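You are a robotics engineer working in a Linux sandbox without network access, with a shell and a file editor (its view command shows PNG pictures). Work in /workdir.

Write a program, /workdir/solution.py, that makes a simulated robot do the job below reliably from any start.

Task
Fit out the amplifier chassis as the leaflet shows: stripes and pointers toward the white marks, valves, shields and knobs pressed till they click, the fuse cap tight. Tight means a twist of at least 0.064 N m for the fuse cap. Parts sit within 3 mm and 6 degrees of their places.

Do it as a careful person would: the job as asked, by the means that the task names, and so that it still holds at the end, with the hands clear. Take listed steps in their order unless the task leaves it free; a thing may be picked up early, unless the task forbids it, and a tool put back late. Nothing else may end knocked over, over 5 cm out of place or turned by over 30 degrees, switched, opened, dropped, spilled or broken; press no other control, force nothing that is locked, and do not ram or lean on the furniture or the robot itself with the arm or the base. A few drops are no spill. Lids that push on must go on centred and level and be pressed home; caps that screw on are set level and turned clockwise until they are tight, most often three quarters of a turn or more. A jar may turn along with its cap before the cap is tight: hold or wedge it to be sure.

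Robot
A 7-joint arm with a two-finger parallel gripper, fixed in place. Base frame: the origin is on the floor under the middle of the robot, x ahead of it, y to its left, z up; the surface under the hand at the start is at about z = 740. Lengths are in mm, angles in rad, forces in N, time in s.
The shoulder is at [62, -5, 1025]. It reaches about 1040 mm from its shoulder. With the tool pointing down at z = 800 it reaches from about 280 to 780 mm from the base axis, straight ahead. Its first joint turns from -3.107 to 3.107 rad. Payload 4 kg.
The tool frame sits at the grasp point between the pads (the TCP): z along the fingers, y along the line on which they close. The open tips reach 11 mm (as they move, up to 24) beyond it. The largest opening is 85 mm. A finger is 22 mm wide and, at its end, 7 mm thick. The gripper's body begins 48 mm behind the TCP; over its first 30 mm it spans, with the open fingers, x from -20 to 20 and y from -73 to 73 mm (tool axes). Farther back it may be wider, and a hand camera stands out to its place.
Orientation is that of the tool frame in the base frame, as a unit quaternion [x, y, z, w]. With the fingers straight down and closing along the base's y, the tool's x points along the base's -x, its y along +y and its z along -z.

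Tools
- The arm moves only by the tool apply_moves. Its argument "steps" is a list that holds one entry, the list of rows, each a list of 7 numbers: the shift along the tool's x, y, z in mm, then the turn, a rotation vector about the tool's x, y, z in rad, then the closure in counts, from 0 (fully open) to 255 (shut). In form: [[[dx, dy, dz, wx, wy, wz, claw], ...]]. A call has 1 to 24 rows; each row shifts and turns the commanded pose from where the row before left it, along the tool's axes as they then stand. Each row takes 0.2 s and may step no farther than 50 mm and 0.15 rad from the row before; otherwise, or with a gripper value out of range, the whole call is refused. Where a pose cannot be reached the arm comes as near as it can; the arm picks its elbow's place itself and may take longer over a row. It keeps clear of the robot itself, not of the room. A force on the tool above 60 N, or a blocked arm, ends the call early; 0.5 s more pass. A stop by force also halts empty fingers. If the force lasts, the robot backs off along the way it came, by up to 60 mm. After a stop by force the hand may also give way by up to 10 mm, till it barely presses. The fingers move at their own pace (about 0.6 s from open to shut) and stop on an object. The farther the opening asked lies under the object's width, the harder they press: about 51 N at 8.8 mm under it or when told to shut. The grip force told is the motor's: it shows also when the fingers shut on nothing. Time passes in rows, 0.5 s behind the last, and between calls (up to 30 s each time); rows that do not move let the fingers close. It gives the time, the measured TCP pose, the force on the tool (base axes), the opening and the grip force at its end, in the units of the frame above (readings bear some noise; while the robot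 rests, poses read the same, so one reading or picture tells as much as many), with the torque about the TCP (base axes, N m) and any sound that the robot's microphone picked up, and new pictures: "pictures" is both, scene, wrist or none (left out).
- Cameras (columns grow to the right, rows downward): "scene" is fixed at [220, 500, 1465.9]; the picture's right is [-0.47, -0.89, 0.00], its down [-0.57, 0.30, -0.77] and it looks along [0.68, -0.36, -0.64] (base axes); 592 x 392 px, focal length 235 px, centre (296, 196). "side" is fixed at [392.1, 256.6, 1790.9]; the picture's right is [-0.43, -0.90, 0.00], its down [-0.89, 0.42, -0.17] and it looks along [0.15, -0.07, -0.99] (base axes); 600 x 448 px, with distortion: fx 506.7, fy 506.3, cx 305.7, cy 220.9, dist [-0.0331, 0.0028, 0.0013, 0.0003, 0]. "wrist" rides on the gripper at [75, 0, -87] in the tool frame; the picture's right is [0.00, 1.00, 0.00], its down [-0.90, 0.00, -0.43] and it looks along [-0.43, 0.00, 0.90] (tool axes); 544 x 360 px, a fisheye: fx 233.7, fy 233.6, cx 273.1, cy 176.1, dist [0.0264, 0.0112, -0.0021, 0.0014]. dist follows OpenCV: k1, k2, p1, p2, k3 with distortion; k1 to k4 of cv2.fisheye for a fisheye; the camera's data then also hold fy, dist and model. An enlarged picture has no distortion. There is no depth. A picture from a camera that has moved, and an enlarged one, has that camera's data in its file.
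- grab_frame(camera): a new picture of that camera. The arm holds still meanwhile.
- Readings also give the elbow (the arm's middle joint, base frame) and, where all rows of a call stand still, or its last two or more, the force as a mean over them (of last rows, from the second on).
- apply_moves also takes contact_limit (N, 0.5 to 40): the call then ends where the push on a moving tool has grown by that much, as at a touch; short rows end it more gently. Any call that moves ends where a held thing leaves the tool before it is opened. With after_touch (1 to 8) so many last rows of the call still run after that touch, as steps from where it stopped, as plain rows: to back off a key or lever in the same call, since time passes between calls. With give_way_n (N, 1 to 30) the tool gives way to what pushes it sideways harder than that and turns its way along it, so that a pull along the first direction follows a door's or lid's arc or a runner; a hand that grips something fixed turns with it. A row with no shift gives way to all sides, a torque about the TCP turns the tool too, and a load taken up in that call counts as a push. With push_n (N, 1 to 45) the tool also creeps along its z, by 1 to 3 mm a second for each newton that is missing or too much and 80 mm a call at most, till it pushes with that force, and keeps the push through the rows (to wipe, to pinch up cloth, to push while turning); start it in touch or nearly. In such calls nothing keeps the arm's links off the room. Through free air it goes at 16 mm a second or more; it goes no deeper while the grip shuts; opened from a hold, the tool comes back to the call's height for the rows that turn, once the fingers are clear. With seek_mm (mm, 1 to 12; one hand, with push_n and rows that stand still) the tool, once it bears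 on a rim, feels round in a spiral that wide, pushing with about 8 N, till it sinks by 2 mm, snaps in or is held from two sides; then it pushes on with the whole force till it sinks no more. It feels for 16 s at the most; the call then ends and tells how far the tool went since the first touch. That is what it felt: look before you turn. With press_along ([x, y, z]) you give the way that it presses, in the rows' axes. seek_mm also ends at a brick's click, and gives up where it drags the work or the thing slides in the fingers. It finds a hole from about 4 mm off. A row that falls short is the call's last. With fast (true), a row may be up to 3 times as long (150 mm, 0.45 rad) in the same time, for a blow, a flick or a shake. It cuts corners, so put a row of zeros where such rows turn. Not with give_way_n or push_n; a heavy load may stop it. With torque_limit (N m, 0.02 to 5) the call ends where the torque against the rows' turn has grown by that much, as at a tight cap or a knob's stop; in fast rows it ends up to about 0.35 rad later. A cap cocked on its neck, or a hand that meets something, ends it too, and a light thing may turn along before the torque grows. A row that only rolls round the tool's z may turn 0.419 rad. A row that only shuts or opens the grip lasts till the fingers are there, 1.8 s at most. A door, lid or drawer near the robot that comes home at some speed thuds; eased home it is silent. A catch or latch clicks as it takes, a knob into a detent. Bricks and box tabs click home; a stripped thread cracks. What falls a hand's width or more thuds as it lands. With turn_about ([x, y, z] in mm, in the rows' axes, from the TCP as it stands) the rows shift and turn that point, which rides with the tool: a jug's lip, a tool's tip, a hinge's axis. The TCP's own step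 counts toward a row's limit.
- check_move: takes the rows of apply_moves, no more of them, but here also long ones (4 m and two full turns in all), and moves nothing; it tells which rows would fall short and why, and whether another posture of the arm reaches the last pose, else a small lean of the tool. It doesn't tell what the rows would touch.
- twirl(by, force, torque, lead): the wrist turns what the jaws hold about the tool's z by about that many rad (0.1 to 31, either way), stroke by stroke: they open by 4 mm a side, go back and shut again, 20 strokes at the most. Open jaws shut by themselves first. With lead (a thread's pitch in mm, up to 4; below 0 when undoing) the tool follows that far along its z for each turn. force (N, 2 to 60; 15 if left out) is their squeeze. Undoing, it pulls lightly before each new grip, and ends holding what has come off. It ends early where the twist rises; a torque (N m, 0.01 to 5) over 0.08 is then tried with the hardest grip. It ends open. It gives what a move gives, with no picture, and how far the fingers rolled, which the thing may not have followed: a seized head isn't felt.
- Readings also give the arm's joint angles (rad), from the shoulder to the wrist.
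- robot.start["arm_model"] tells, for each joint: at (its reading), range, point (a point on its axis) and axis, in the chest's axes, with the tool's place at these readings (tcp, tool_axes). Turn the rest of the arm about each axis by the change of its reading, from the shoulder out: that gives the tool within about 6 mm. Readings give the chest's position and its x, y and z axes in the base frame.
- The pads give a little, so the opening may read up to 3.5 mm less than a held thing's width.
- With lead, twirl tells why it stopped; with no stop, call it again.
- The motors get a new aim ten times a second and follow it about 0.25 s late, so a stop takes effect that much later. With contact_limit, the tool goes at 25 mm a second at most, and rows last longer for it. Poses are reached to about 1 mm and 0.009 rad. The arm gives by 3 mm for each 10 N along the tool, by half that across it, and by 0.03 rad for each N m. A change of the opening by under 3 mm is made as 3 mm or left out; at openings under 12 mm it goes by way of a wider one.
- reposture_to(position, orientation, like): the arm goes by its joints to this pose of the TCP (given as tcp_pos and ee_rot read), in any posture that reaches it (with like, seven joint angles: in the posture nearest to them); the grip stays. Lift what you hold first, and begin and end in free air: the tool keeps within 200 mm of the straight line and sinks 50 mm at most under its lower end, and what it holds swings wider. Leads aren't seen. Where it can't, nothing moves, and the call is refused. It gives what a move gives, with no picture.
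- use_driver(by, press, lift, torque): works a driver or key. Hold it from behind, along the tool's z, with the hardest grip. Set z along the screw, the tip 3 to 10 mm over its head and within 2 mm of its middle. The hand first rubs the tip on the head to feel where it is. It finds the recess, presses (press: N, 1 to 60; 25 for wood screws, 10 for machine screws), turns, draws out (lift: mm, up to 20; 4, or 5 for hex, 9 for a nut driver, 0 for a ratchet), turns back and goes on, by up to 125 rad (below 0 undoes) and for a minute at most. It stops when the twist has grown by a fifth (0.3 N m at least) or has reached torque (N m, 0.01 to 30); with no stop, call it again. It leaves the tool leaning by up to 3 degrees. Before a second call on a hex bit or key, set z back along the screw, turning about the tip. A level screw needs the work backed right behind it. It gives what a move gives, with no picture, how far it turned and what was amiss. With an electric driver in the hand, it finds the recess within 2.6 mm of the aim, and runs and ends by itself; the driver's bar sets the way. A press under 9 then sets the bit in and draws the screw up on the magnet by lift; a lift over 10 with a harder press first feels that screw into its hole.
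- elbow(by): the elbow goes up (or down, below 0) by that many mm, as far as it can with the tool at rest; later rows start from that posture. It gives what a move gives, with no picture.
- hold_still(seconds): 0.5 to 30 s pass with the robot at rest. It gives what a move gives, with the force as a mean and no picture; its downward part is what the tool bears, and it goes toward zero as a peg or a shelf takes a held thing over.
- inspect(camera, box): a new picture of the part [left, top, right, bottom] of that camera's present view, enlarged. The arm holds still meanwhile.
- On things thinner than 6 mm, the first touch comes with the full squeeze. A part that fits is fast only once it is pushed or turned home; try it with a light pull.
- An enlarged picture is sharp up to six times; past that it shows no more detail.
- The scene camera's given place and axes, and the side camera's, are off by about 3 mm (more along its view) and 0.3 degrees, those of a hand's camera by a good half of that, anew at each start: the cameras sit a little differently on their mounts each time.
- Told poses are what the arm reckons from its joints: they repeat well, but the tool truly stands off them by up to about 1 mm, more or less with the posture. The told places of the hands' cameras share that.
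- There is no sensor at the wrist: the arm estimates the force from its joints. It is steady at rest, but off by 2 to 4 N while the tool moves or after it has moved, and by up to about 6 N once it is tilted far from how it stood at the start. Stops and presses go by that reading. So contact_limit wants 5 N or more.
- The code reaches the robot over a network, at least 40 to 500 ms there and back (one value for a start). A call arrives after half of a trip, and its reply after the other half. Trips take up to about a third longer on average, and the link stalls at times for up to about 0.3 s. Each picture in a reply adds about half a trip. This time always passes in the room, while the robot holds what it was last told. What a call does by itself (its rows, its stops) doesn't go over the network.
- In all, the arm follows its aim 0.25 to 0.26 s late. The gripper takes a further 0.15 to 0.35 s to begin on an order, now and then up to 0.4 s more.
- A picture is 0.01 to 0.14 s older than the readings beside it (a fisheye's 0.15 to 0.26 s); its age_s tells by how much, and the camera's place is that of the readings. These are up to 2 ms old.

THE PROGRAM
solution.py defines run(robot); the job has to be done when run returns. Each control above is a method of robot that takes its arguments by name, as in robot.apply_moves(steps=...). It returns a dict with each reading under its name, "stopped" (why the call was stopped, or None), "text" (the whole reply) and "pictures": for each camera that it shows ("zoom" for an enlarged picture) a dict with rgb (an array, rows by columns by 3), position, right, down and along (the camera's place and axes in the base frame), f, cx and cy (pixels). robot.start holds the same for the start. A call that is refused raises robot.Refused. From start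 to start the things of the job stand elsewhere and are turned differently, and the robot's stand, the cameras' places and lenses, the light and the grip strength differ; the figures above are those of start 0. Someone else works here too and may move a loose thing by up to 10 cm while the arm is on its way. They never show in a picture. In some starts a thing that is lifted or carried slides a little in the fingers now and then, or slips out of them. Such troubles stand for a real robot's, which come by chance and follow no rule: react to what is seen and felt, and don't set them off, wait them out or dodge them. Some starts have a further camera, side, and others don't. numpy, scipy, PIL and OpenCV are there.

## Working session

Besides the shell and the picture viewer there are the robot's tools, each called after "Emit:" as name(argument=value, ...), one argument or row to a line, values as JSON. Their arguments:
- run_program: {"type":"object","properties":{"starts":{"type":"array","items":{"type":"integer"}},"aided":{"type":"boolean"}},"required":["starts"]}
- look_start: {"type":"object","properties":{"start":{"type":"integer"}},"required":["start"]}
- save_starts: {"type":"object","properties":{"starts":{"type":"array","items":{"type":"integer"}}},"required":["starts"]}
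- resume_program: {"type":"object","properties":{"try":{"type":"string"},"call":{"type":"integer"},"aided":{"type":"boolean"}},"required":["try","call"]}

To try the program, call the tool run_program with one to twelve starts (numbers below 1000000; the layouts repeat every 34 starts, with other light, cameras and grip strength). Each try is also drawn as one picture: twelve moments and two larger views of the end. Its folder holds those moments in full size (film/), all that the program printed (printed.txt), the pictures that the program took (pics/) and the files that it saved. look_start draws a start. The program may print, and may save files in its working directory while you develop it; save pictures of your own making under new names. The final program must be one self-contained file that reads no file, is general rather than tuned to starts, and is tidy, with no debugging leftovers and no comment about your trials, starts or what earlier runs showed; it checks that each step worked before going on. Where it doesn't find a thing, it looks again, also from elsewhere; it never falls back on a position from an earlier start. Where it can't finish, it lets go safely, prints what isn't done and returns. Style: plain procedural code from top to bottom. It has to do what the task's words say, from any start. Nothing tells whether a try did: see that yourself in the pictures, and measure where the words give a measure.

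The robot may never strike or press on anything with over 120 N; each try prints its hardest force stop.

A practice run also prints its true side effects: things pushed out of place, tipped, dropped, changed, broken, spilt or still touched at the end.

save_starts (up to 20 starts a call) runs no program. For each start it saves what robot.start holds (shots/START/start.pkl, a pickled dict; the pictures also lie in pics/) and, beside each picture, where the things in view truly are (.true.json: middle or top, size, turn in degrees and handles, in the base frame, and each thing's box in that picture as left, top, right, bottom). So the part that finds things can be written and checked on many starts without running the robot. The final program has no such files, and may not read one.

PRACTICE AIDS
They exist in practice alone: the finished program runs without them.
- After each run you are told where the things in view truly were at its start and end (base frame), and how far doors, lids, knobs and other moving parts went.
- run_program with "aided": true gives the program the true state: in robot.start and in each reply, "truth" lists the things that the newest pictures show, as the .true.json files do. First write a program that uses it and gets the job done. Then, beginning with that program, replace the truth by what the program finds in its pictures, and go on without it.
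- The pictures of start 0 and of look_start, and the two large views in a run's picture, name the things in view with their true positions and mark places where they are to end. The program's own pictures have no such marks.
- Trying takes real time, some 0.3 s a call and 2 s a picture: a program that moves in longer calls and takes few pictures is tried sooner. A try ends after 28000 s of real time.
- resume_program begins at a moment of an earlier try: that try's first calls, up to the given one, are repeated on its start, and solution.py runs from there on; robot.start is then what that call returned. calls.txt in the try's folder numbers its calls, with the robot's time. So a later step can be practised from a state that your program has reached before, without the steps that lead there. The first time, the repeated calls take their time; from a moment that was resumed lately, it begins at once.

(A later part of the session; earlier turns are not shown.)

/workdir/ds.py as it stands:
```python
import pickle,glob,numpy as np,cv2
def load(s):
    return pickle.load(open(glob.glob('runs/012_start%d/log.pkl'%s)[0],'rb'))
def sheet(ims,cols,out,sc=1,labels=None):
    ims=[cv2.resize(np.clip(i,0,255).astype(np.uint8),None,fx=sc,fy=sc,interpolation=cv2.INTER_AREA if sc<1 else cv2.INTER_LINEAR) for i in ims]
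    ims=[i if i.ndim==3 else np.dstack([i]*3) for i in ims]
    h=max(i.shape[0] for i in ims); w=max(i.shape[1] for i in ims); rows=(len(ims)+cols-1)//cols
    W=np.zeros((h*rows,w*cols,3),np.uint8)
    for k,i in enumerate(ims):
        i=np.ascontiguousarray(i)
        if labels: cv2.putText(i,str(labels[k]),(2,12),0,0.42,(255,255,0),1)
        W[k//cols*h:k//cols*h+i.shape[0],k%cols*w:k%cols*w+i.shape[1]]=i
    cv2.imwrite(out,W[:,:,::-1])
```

```bash
cd /workdir && python -c "
from ds import *
import collections
A=collections.defaultdict(list)
for s in range(68,80):
    L=load(s)
    for t,p,w in L['shots']:
        if t and len(t)==3: A[t[0]].append((s,t,L['truth'][(t[0],t[1])]['tilt'],p['rgb']))
print({k:len(v) for k,v in A.items()})
g=lambda im:255*(np.clip(im/np.percentile(im,99.5),0,1))**.8
for k,n in (('preamp',20),('knob',30),('shield',20)):
    v=A[k]; v=[v[i] for i in np.linspace(0,len(v)-1,n).astype(int)]
    sheet([g(x[3]) for x in v],5 if n==20 else 6,'tmp/%s.png'%k,0.55 if n==20 else .45,['%d t%d'%(x[0],x[2]) for x in v])
v=A['power'][::2][:10]+A['rectifier'][::2][:5]+A['cap'][::3][:5]
sheet([g(x[3]) for x in v],5,'tmp/a.png',0.55,['%d t%d'%(x[0],x[2]) for x in v])
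"
```

```text
{'power': 28, 'shield': 54, 'preamp': 30, 'knob': 54, 'cap': 16, 'rectifier': 5, 'fuse': 3}
```

View /workdir/tmp/preamp.png

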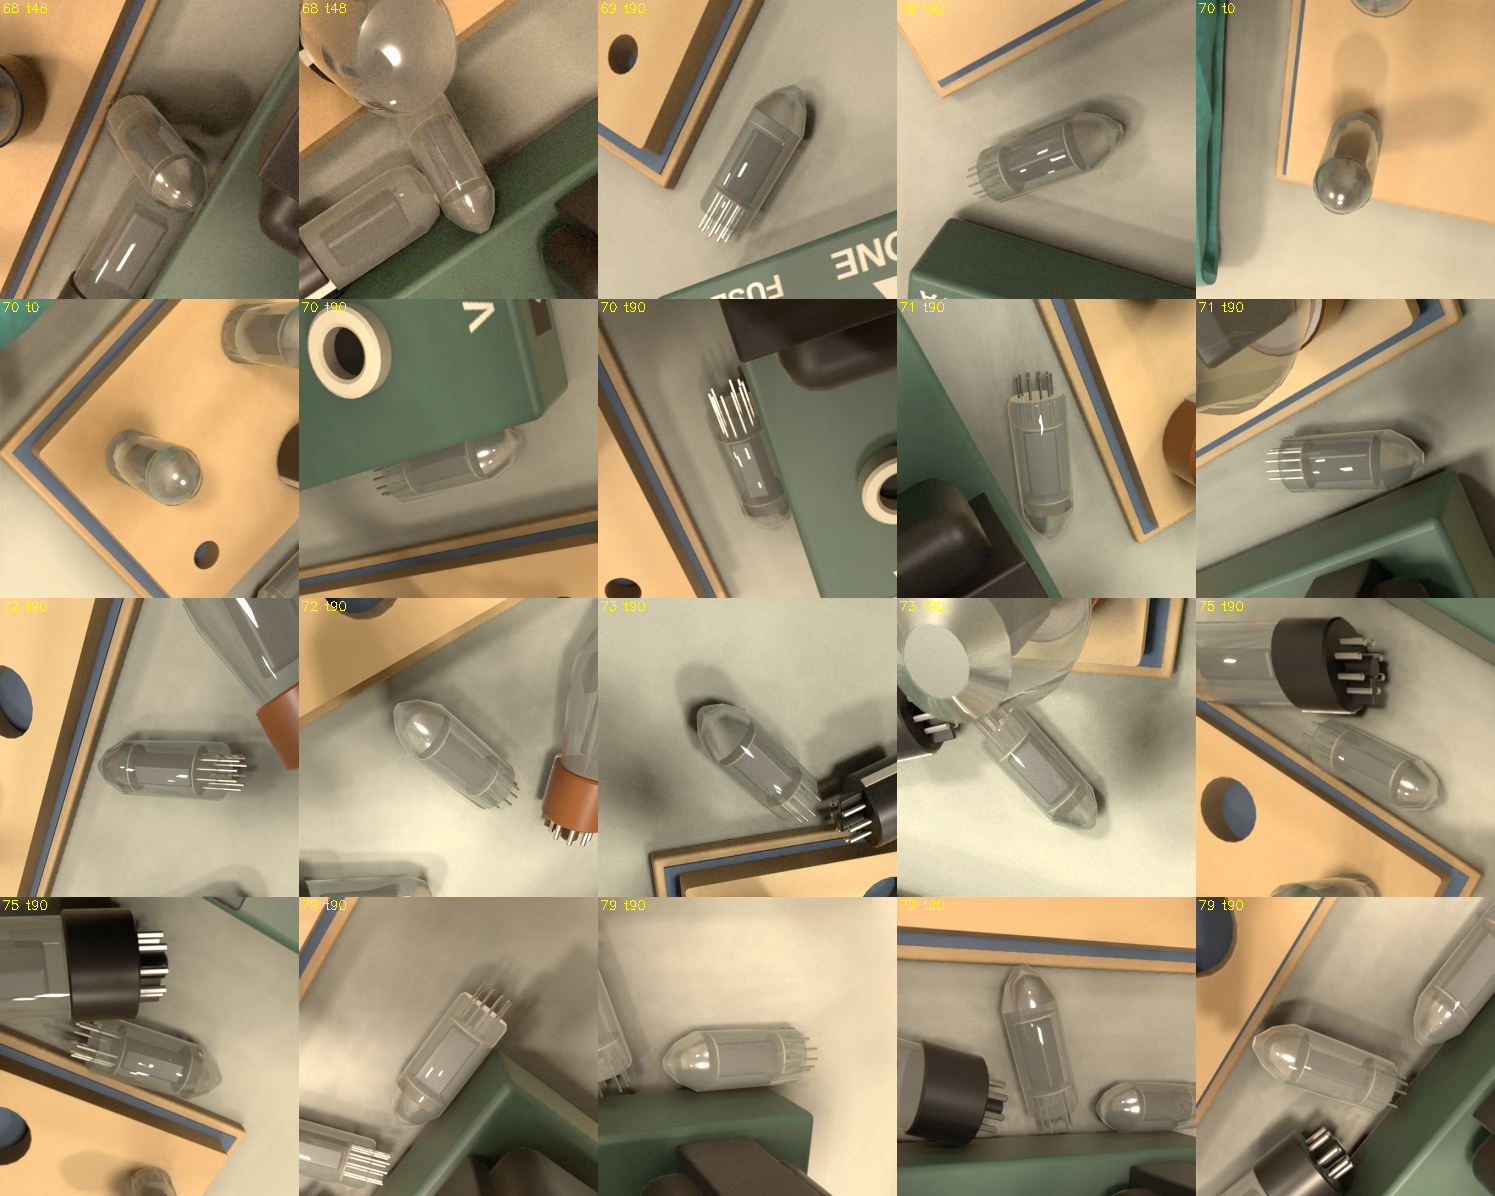

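View /workdir/tmp/knob.png

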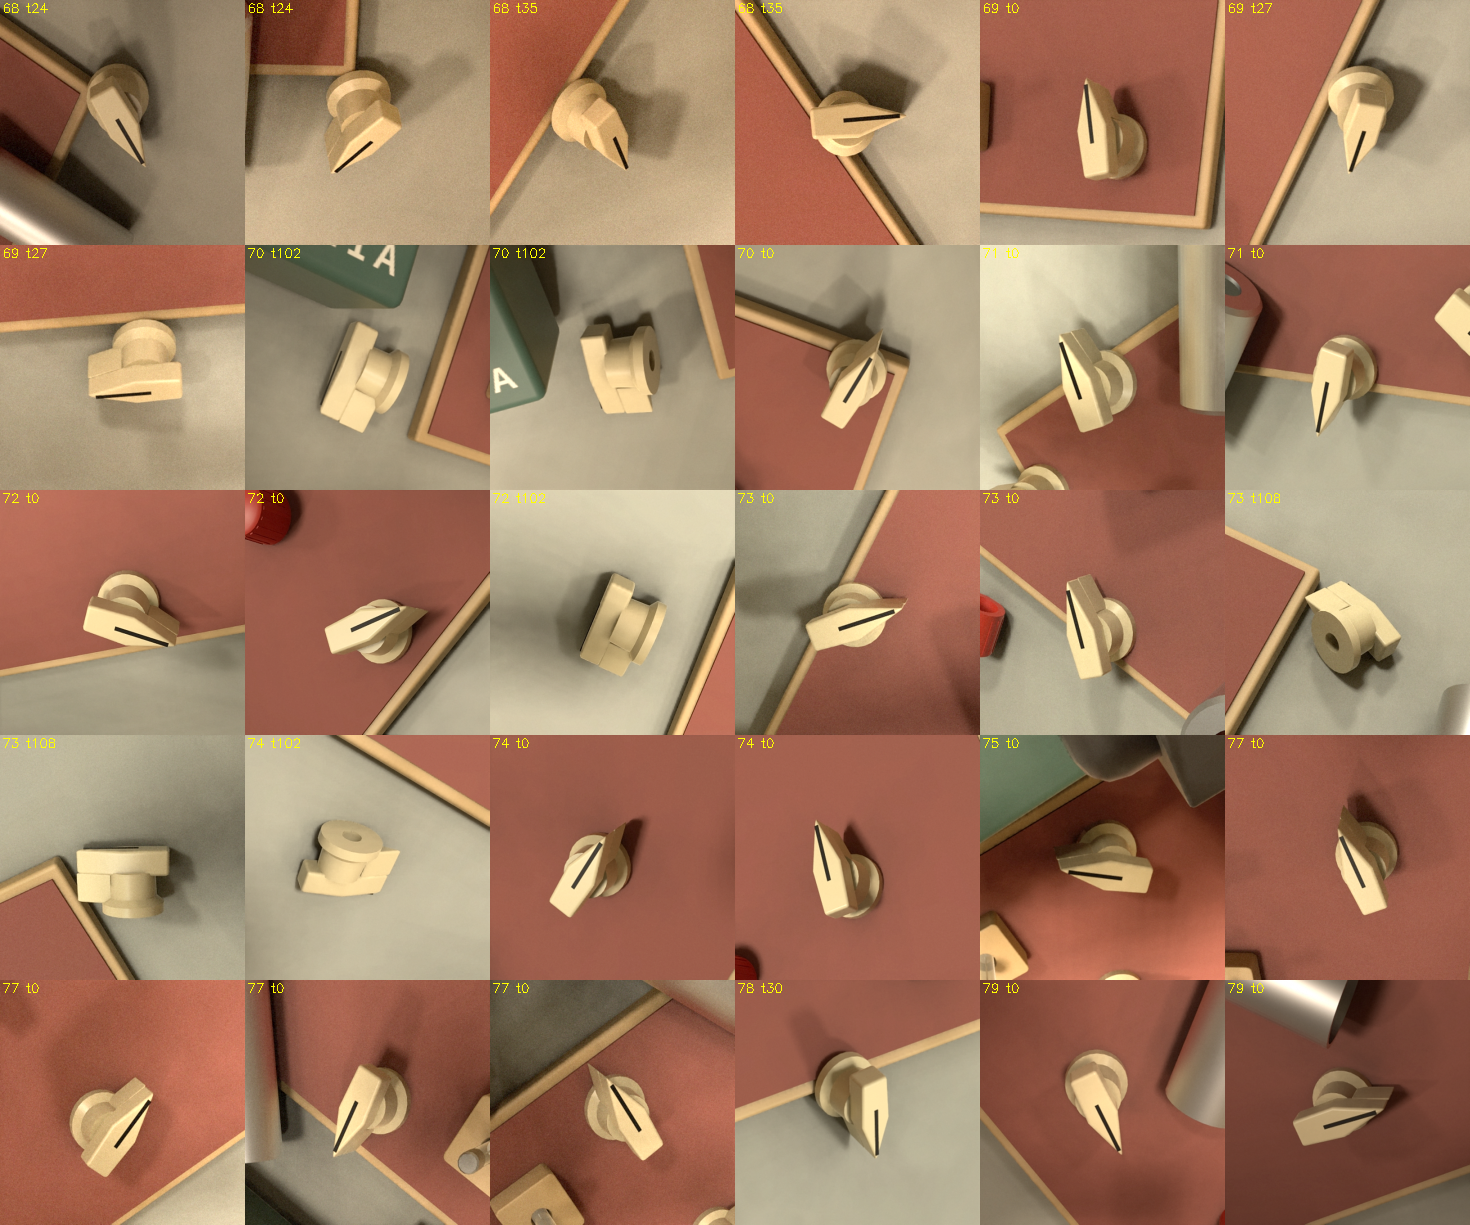

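View /workdir/tmp/a.png

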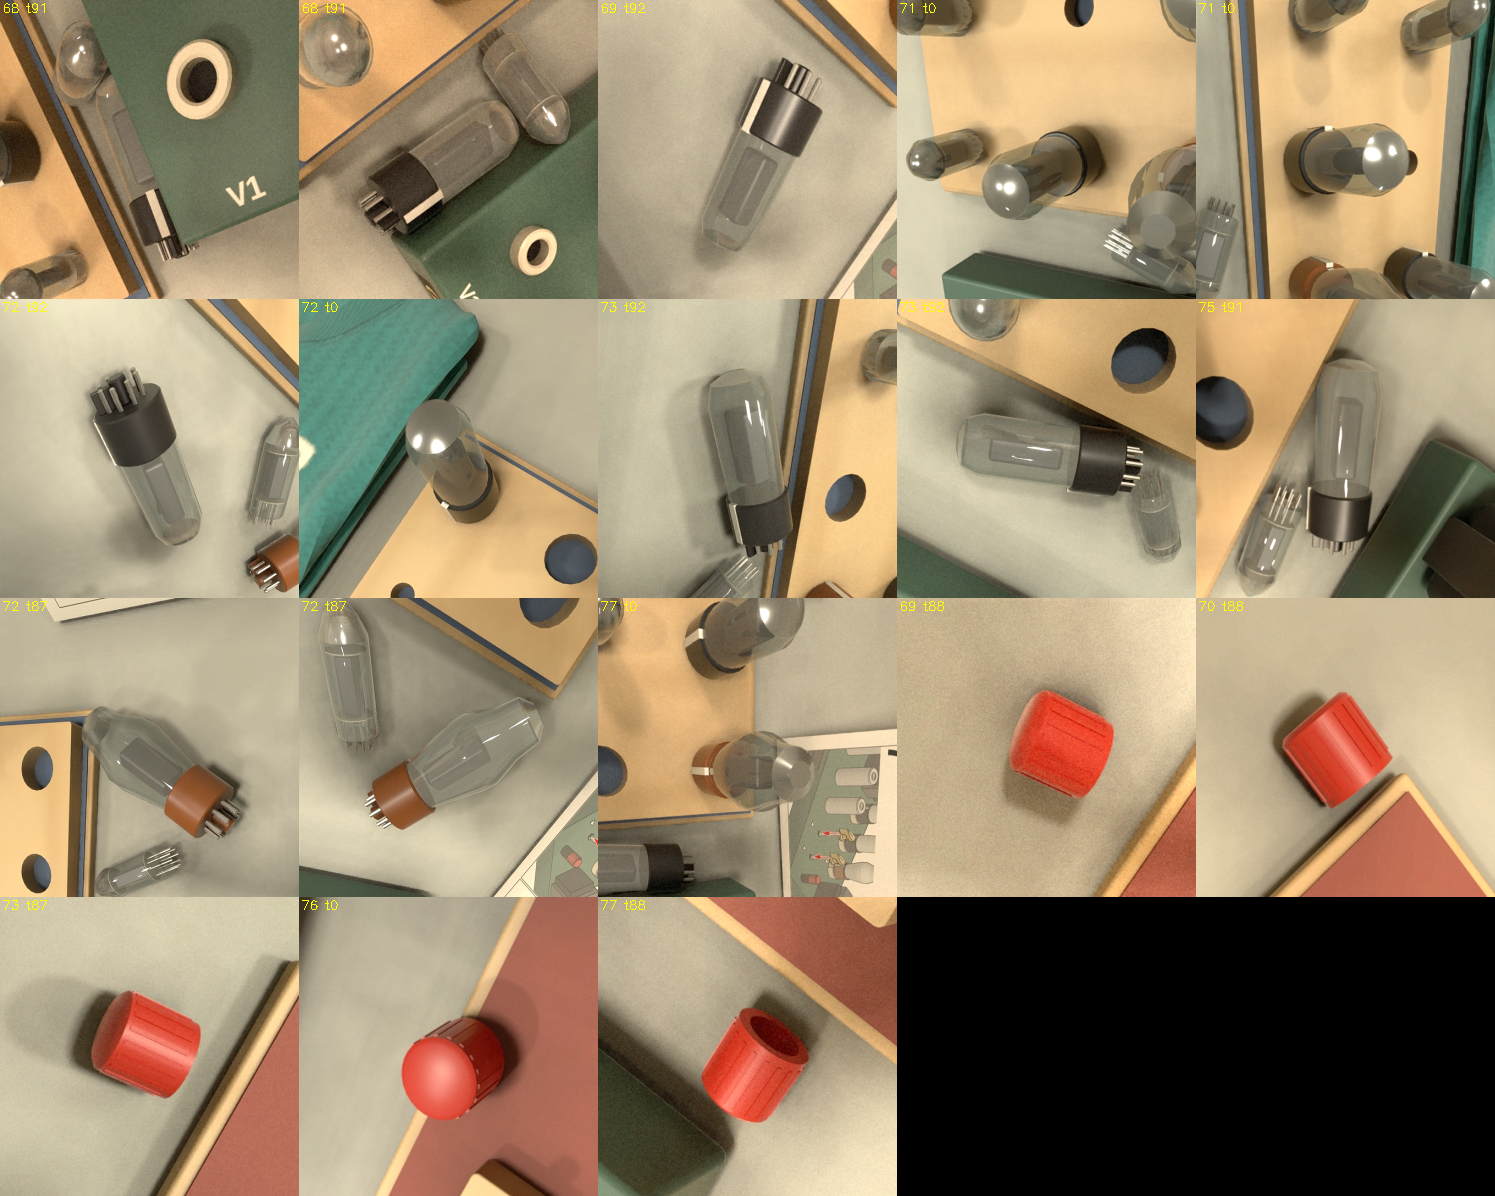

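View /workdir/tmp/shield.png

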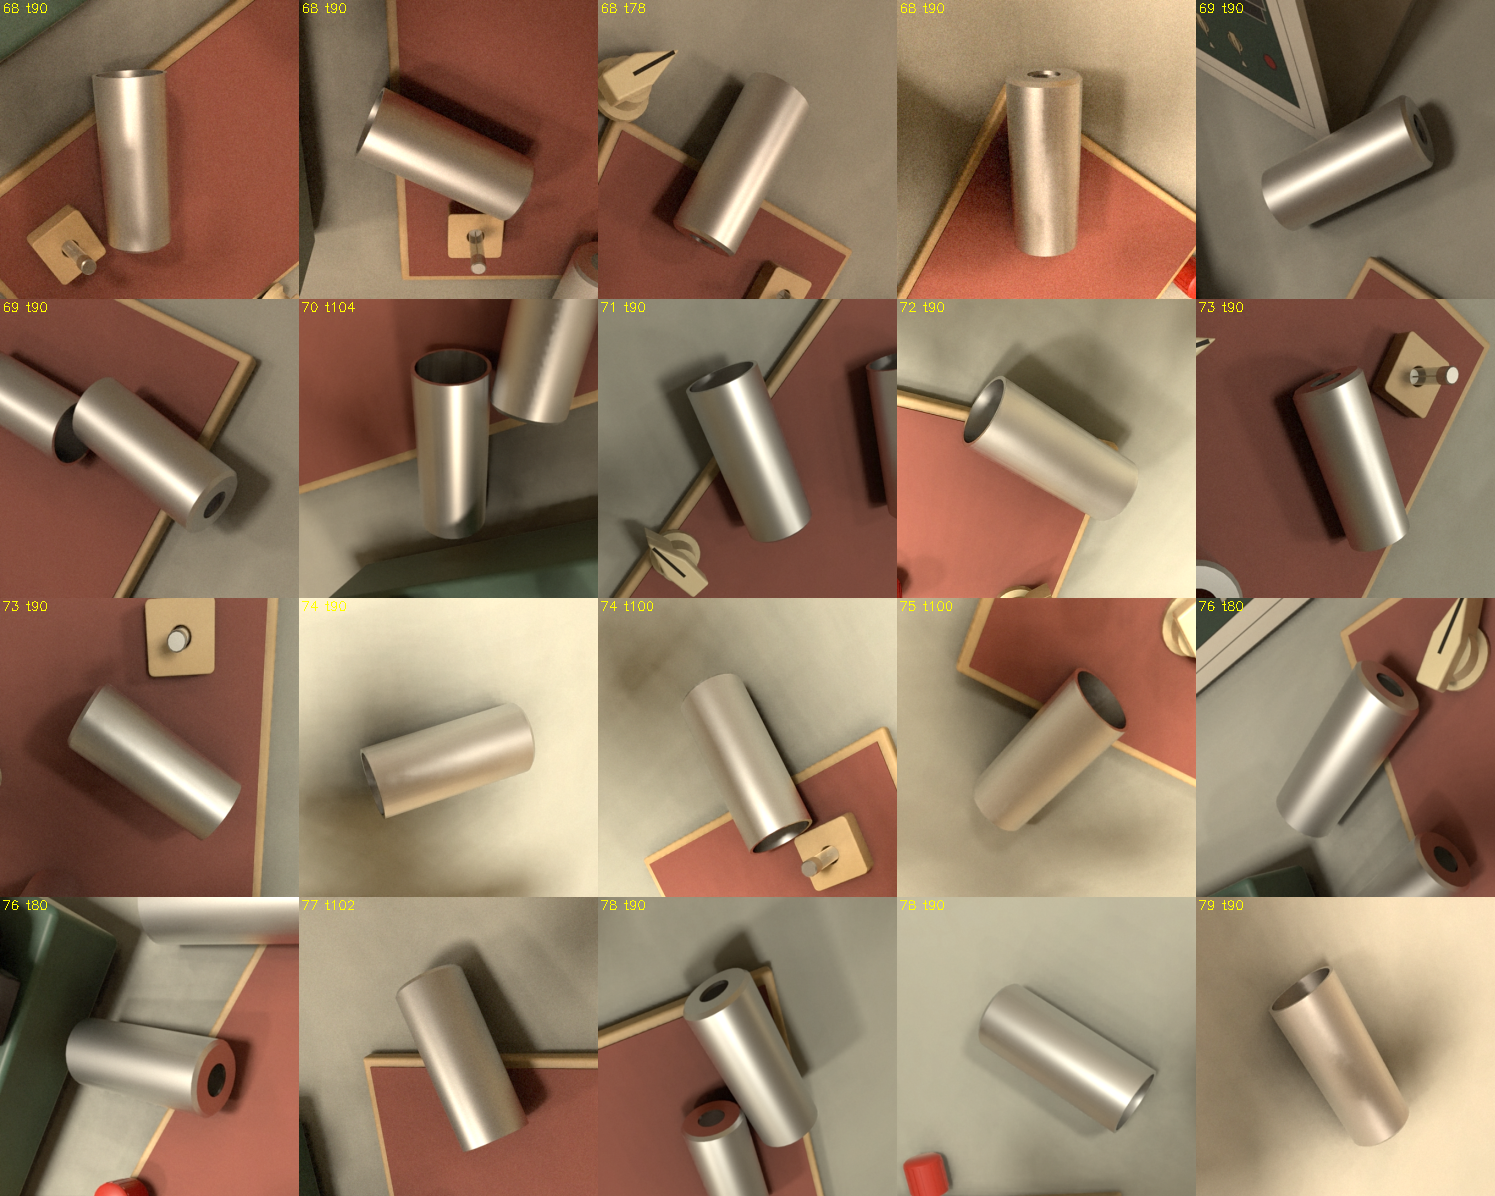

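```bash
cd /workdir && python -c "
from ds import *
ims=[];lab=[]
for s in (71,73,78,68):
    L=load(s)
    for t,p,w in L['shots'][:4]: ims.append(p['rgb']); lab.append((s,t))
sheet(ims,4,'tmp/a.png',0.6,lab)
ims=[cv2.imread(glob.glob('shots/%d/pics/*scene.png'%s)[0])[:,:,::-1] for s in (3,5,10,0)]
sheet(ims,2,'tmp/b.png',1.2)
"
```

```text
(no output)
```

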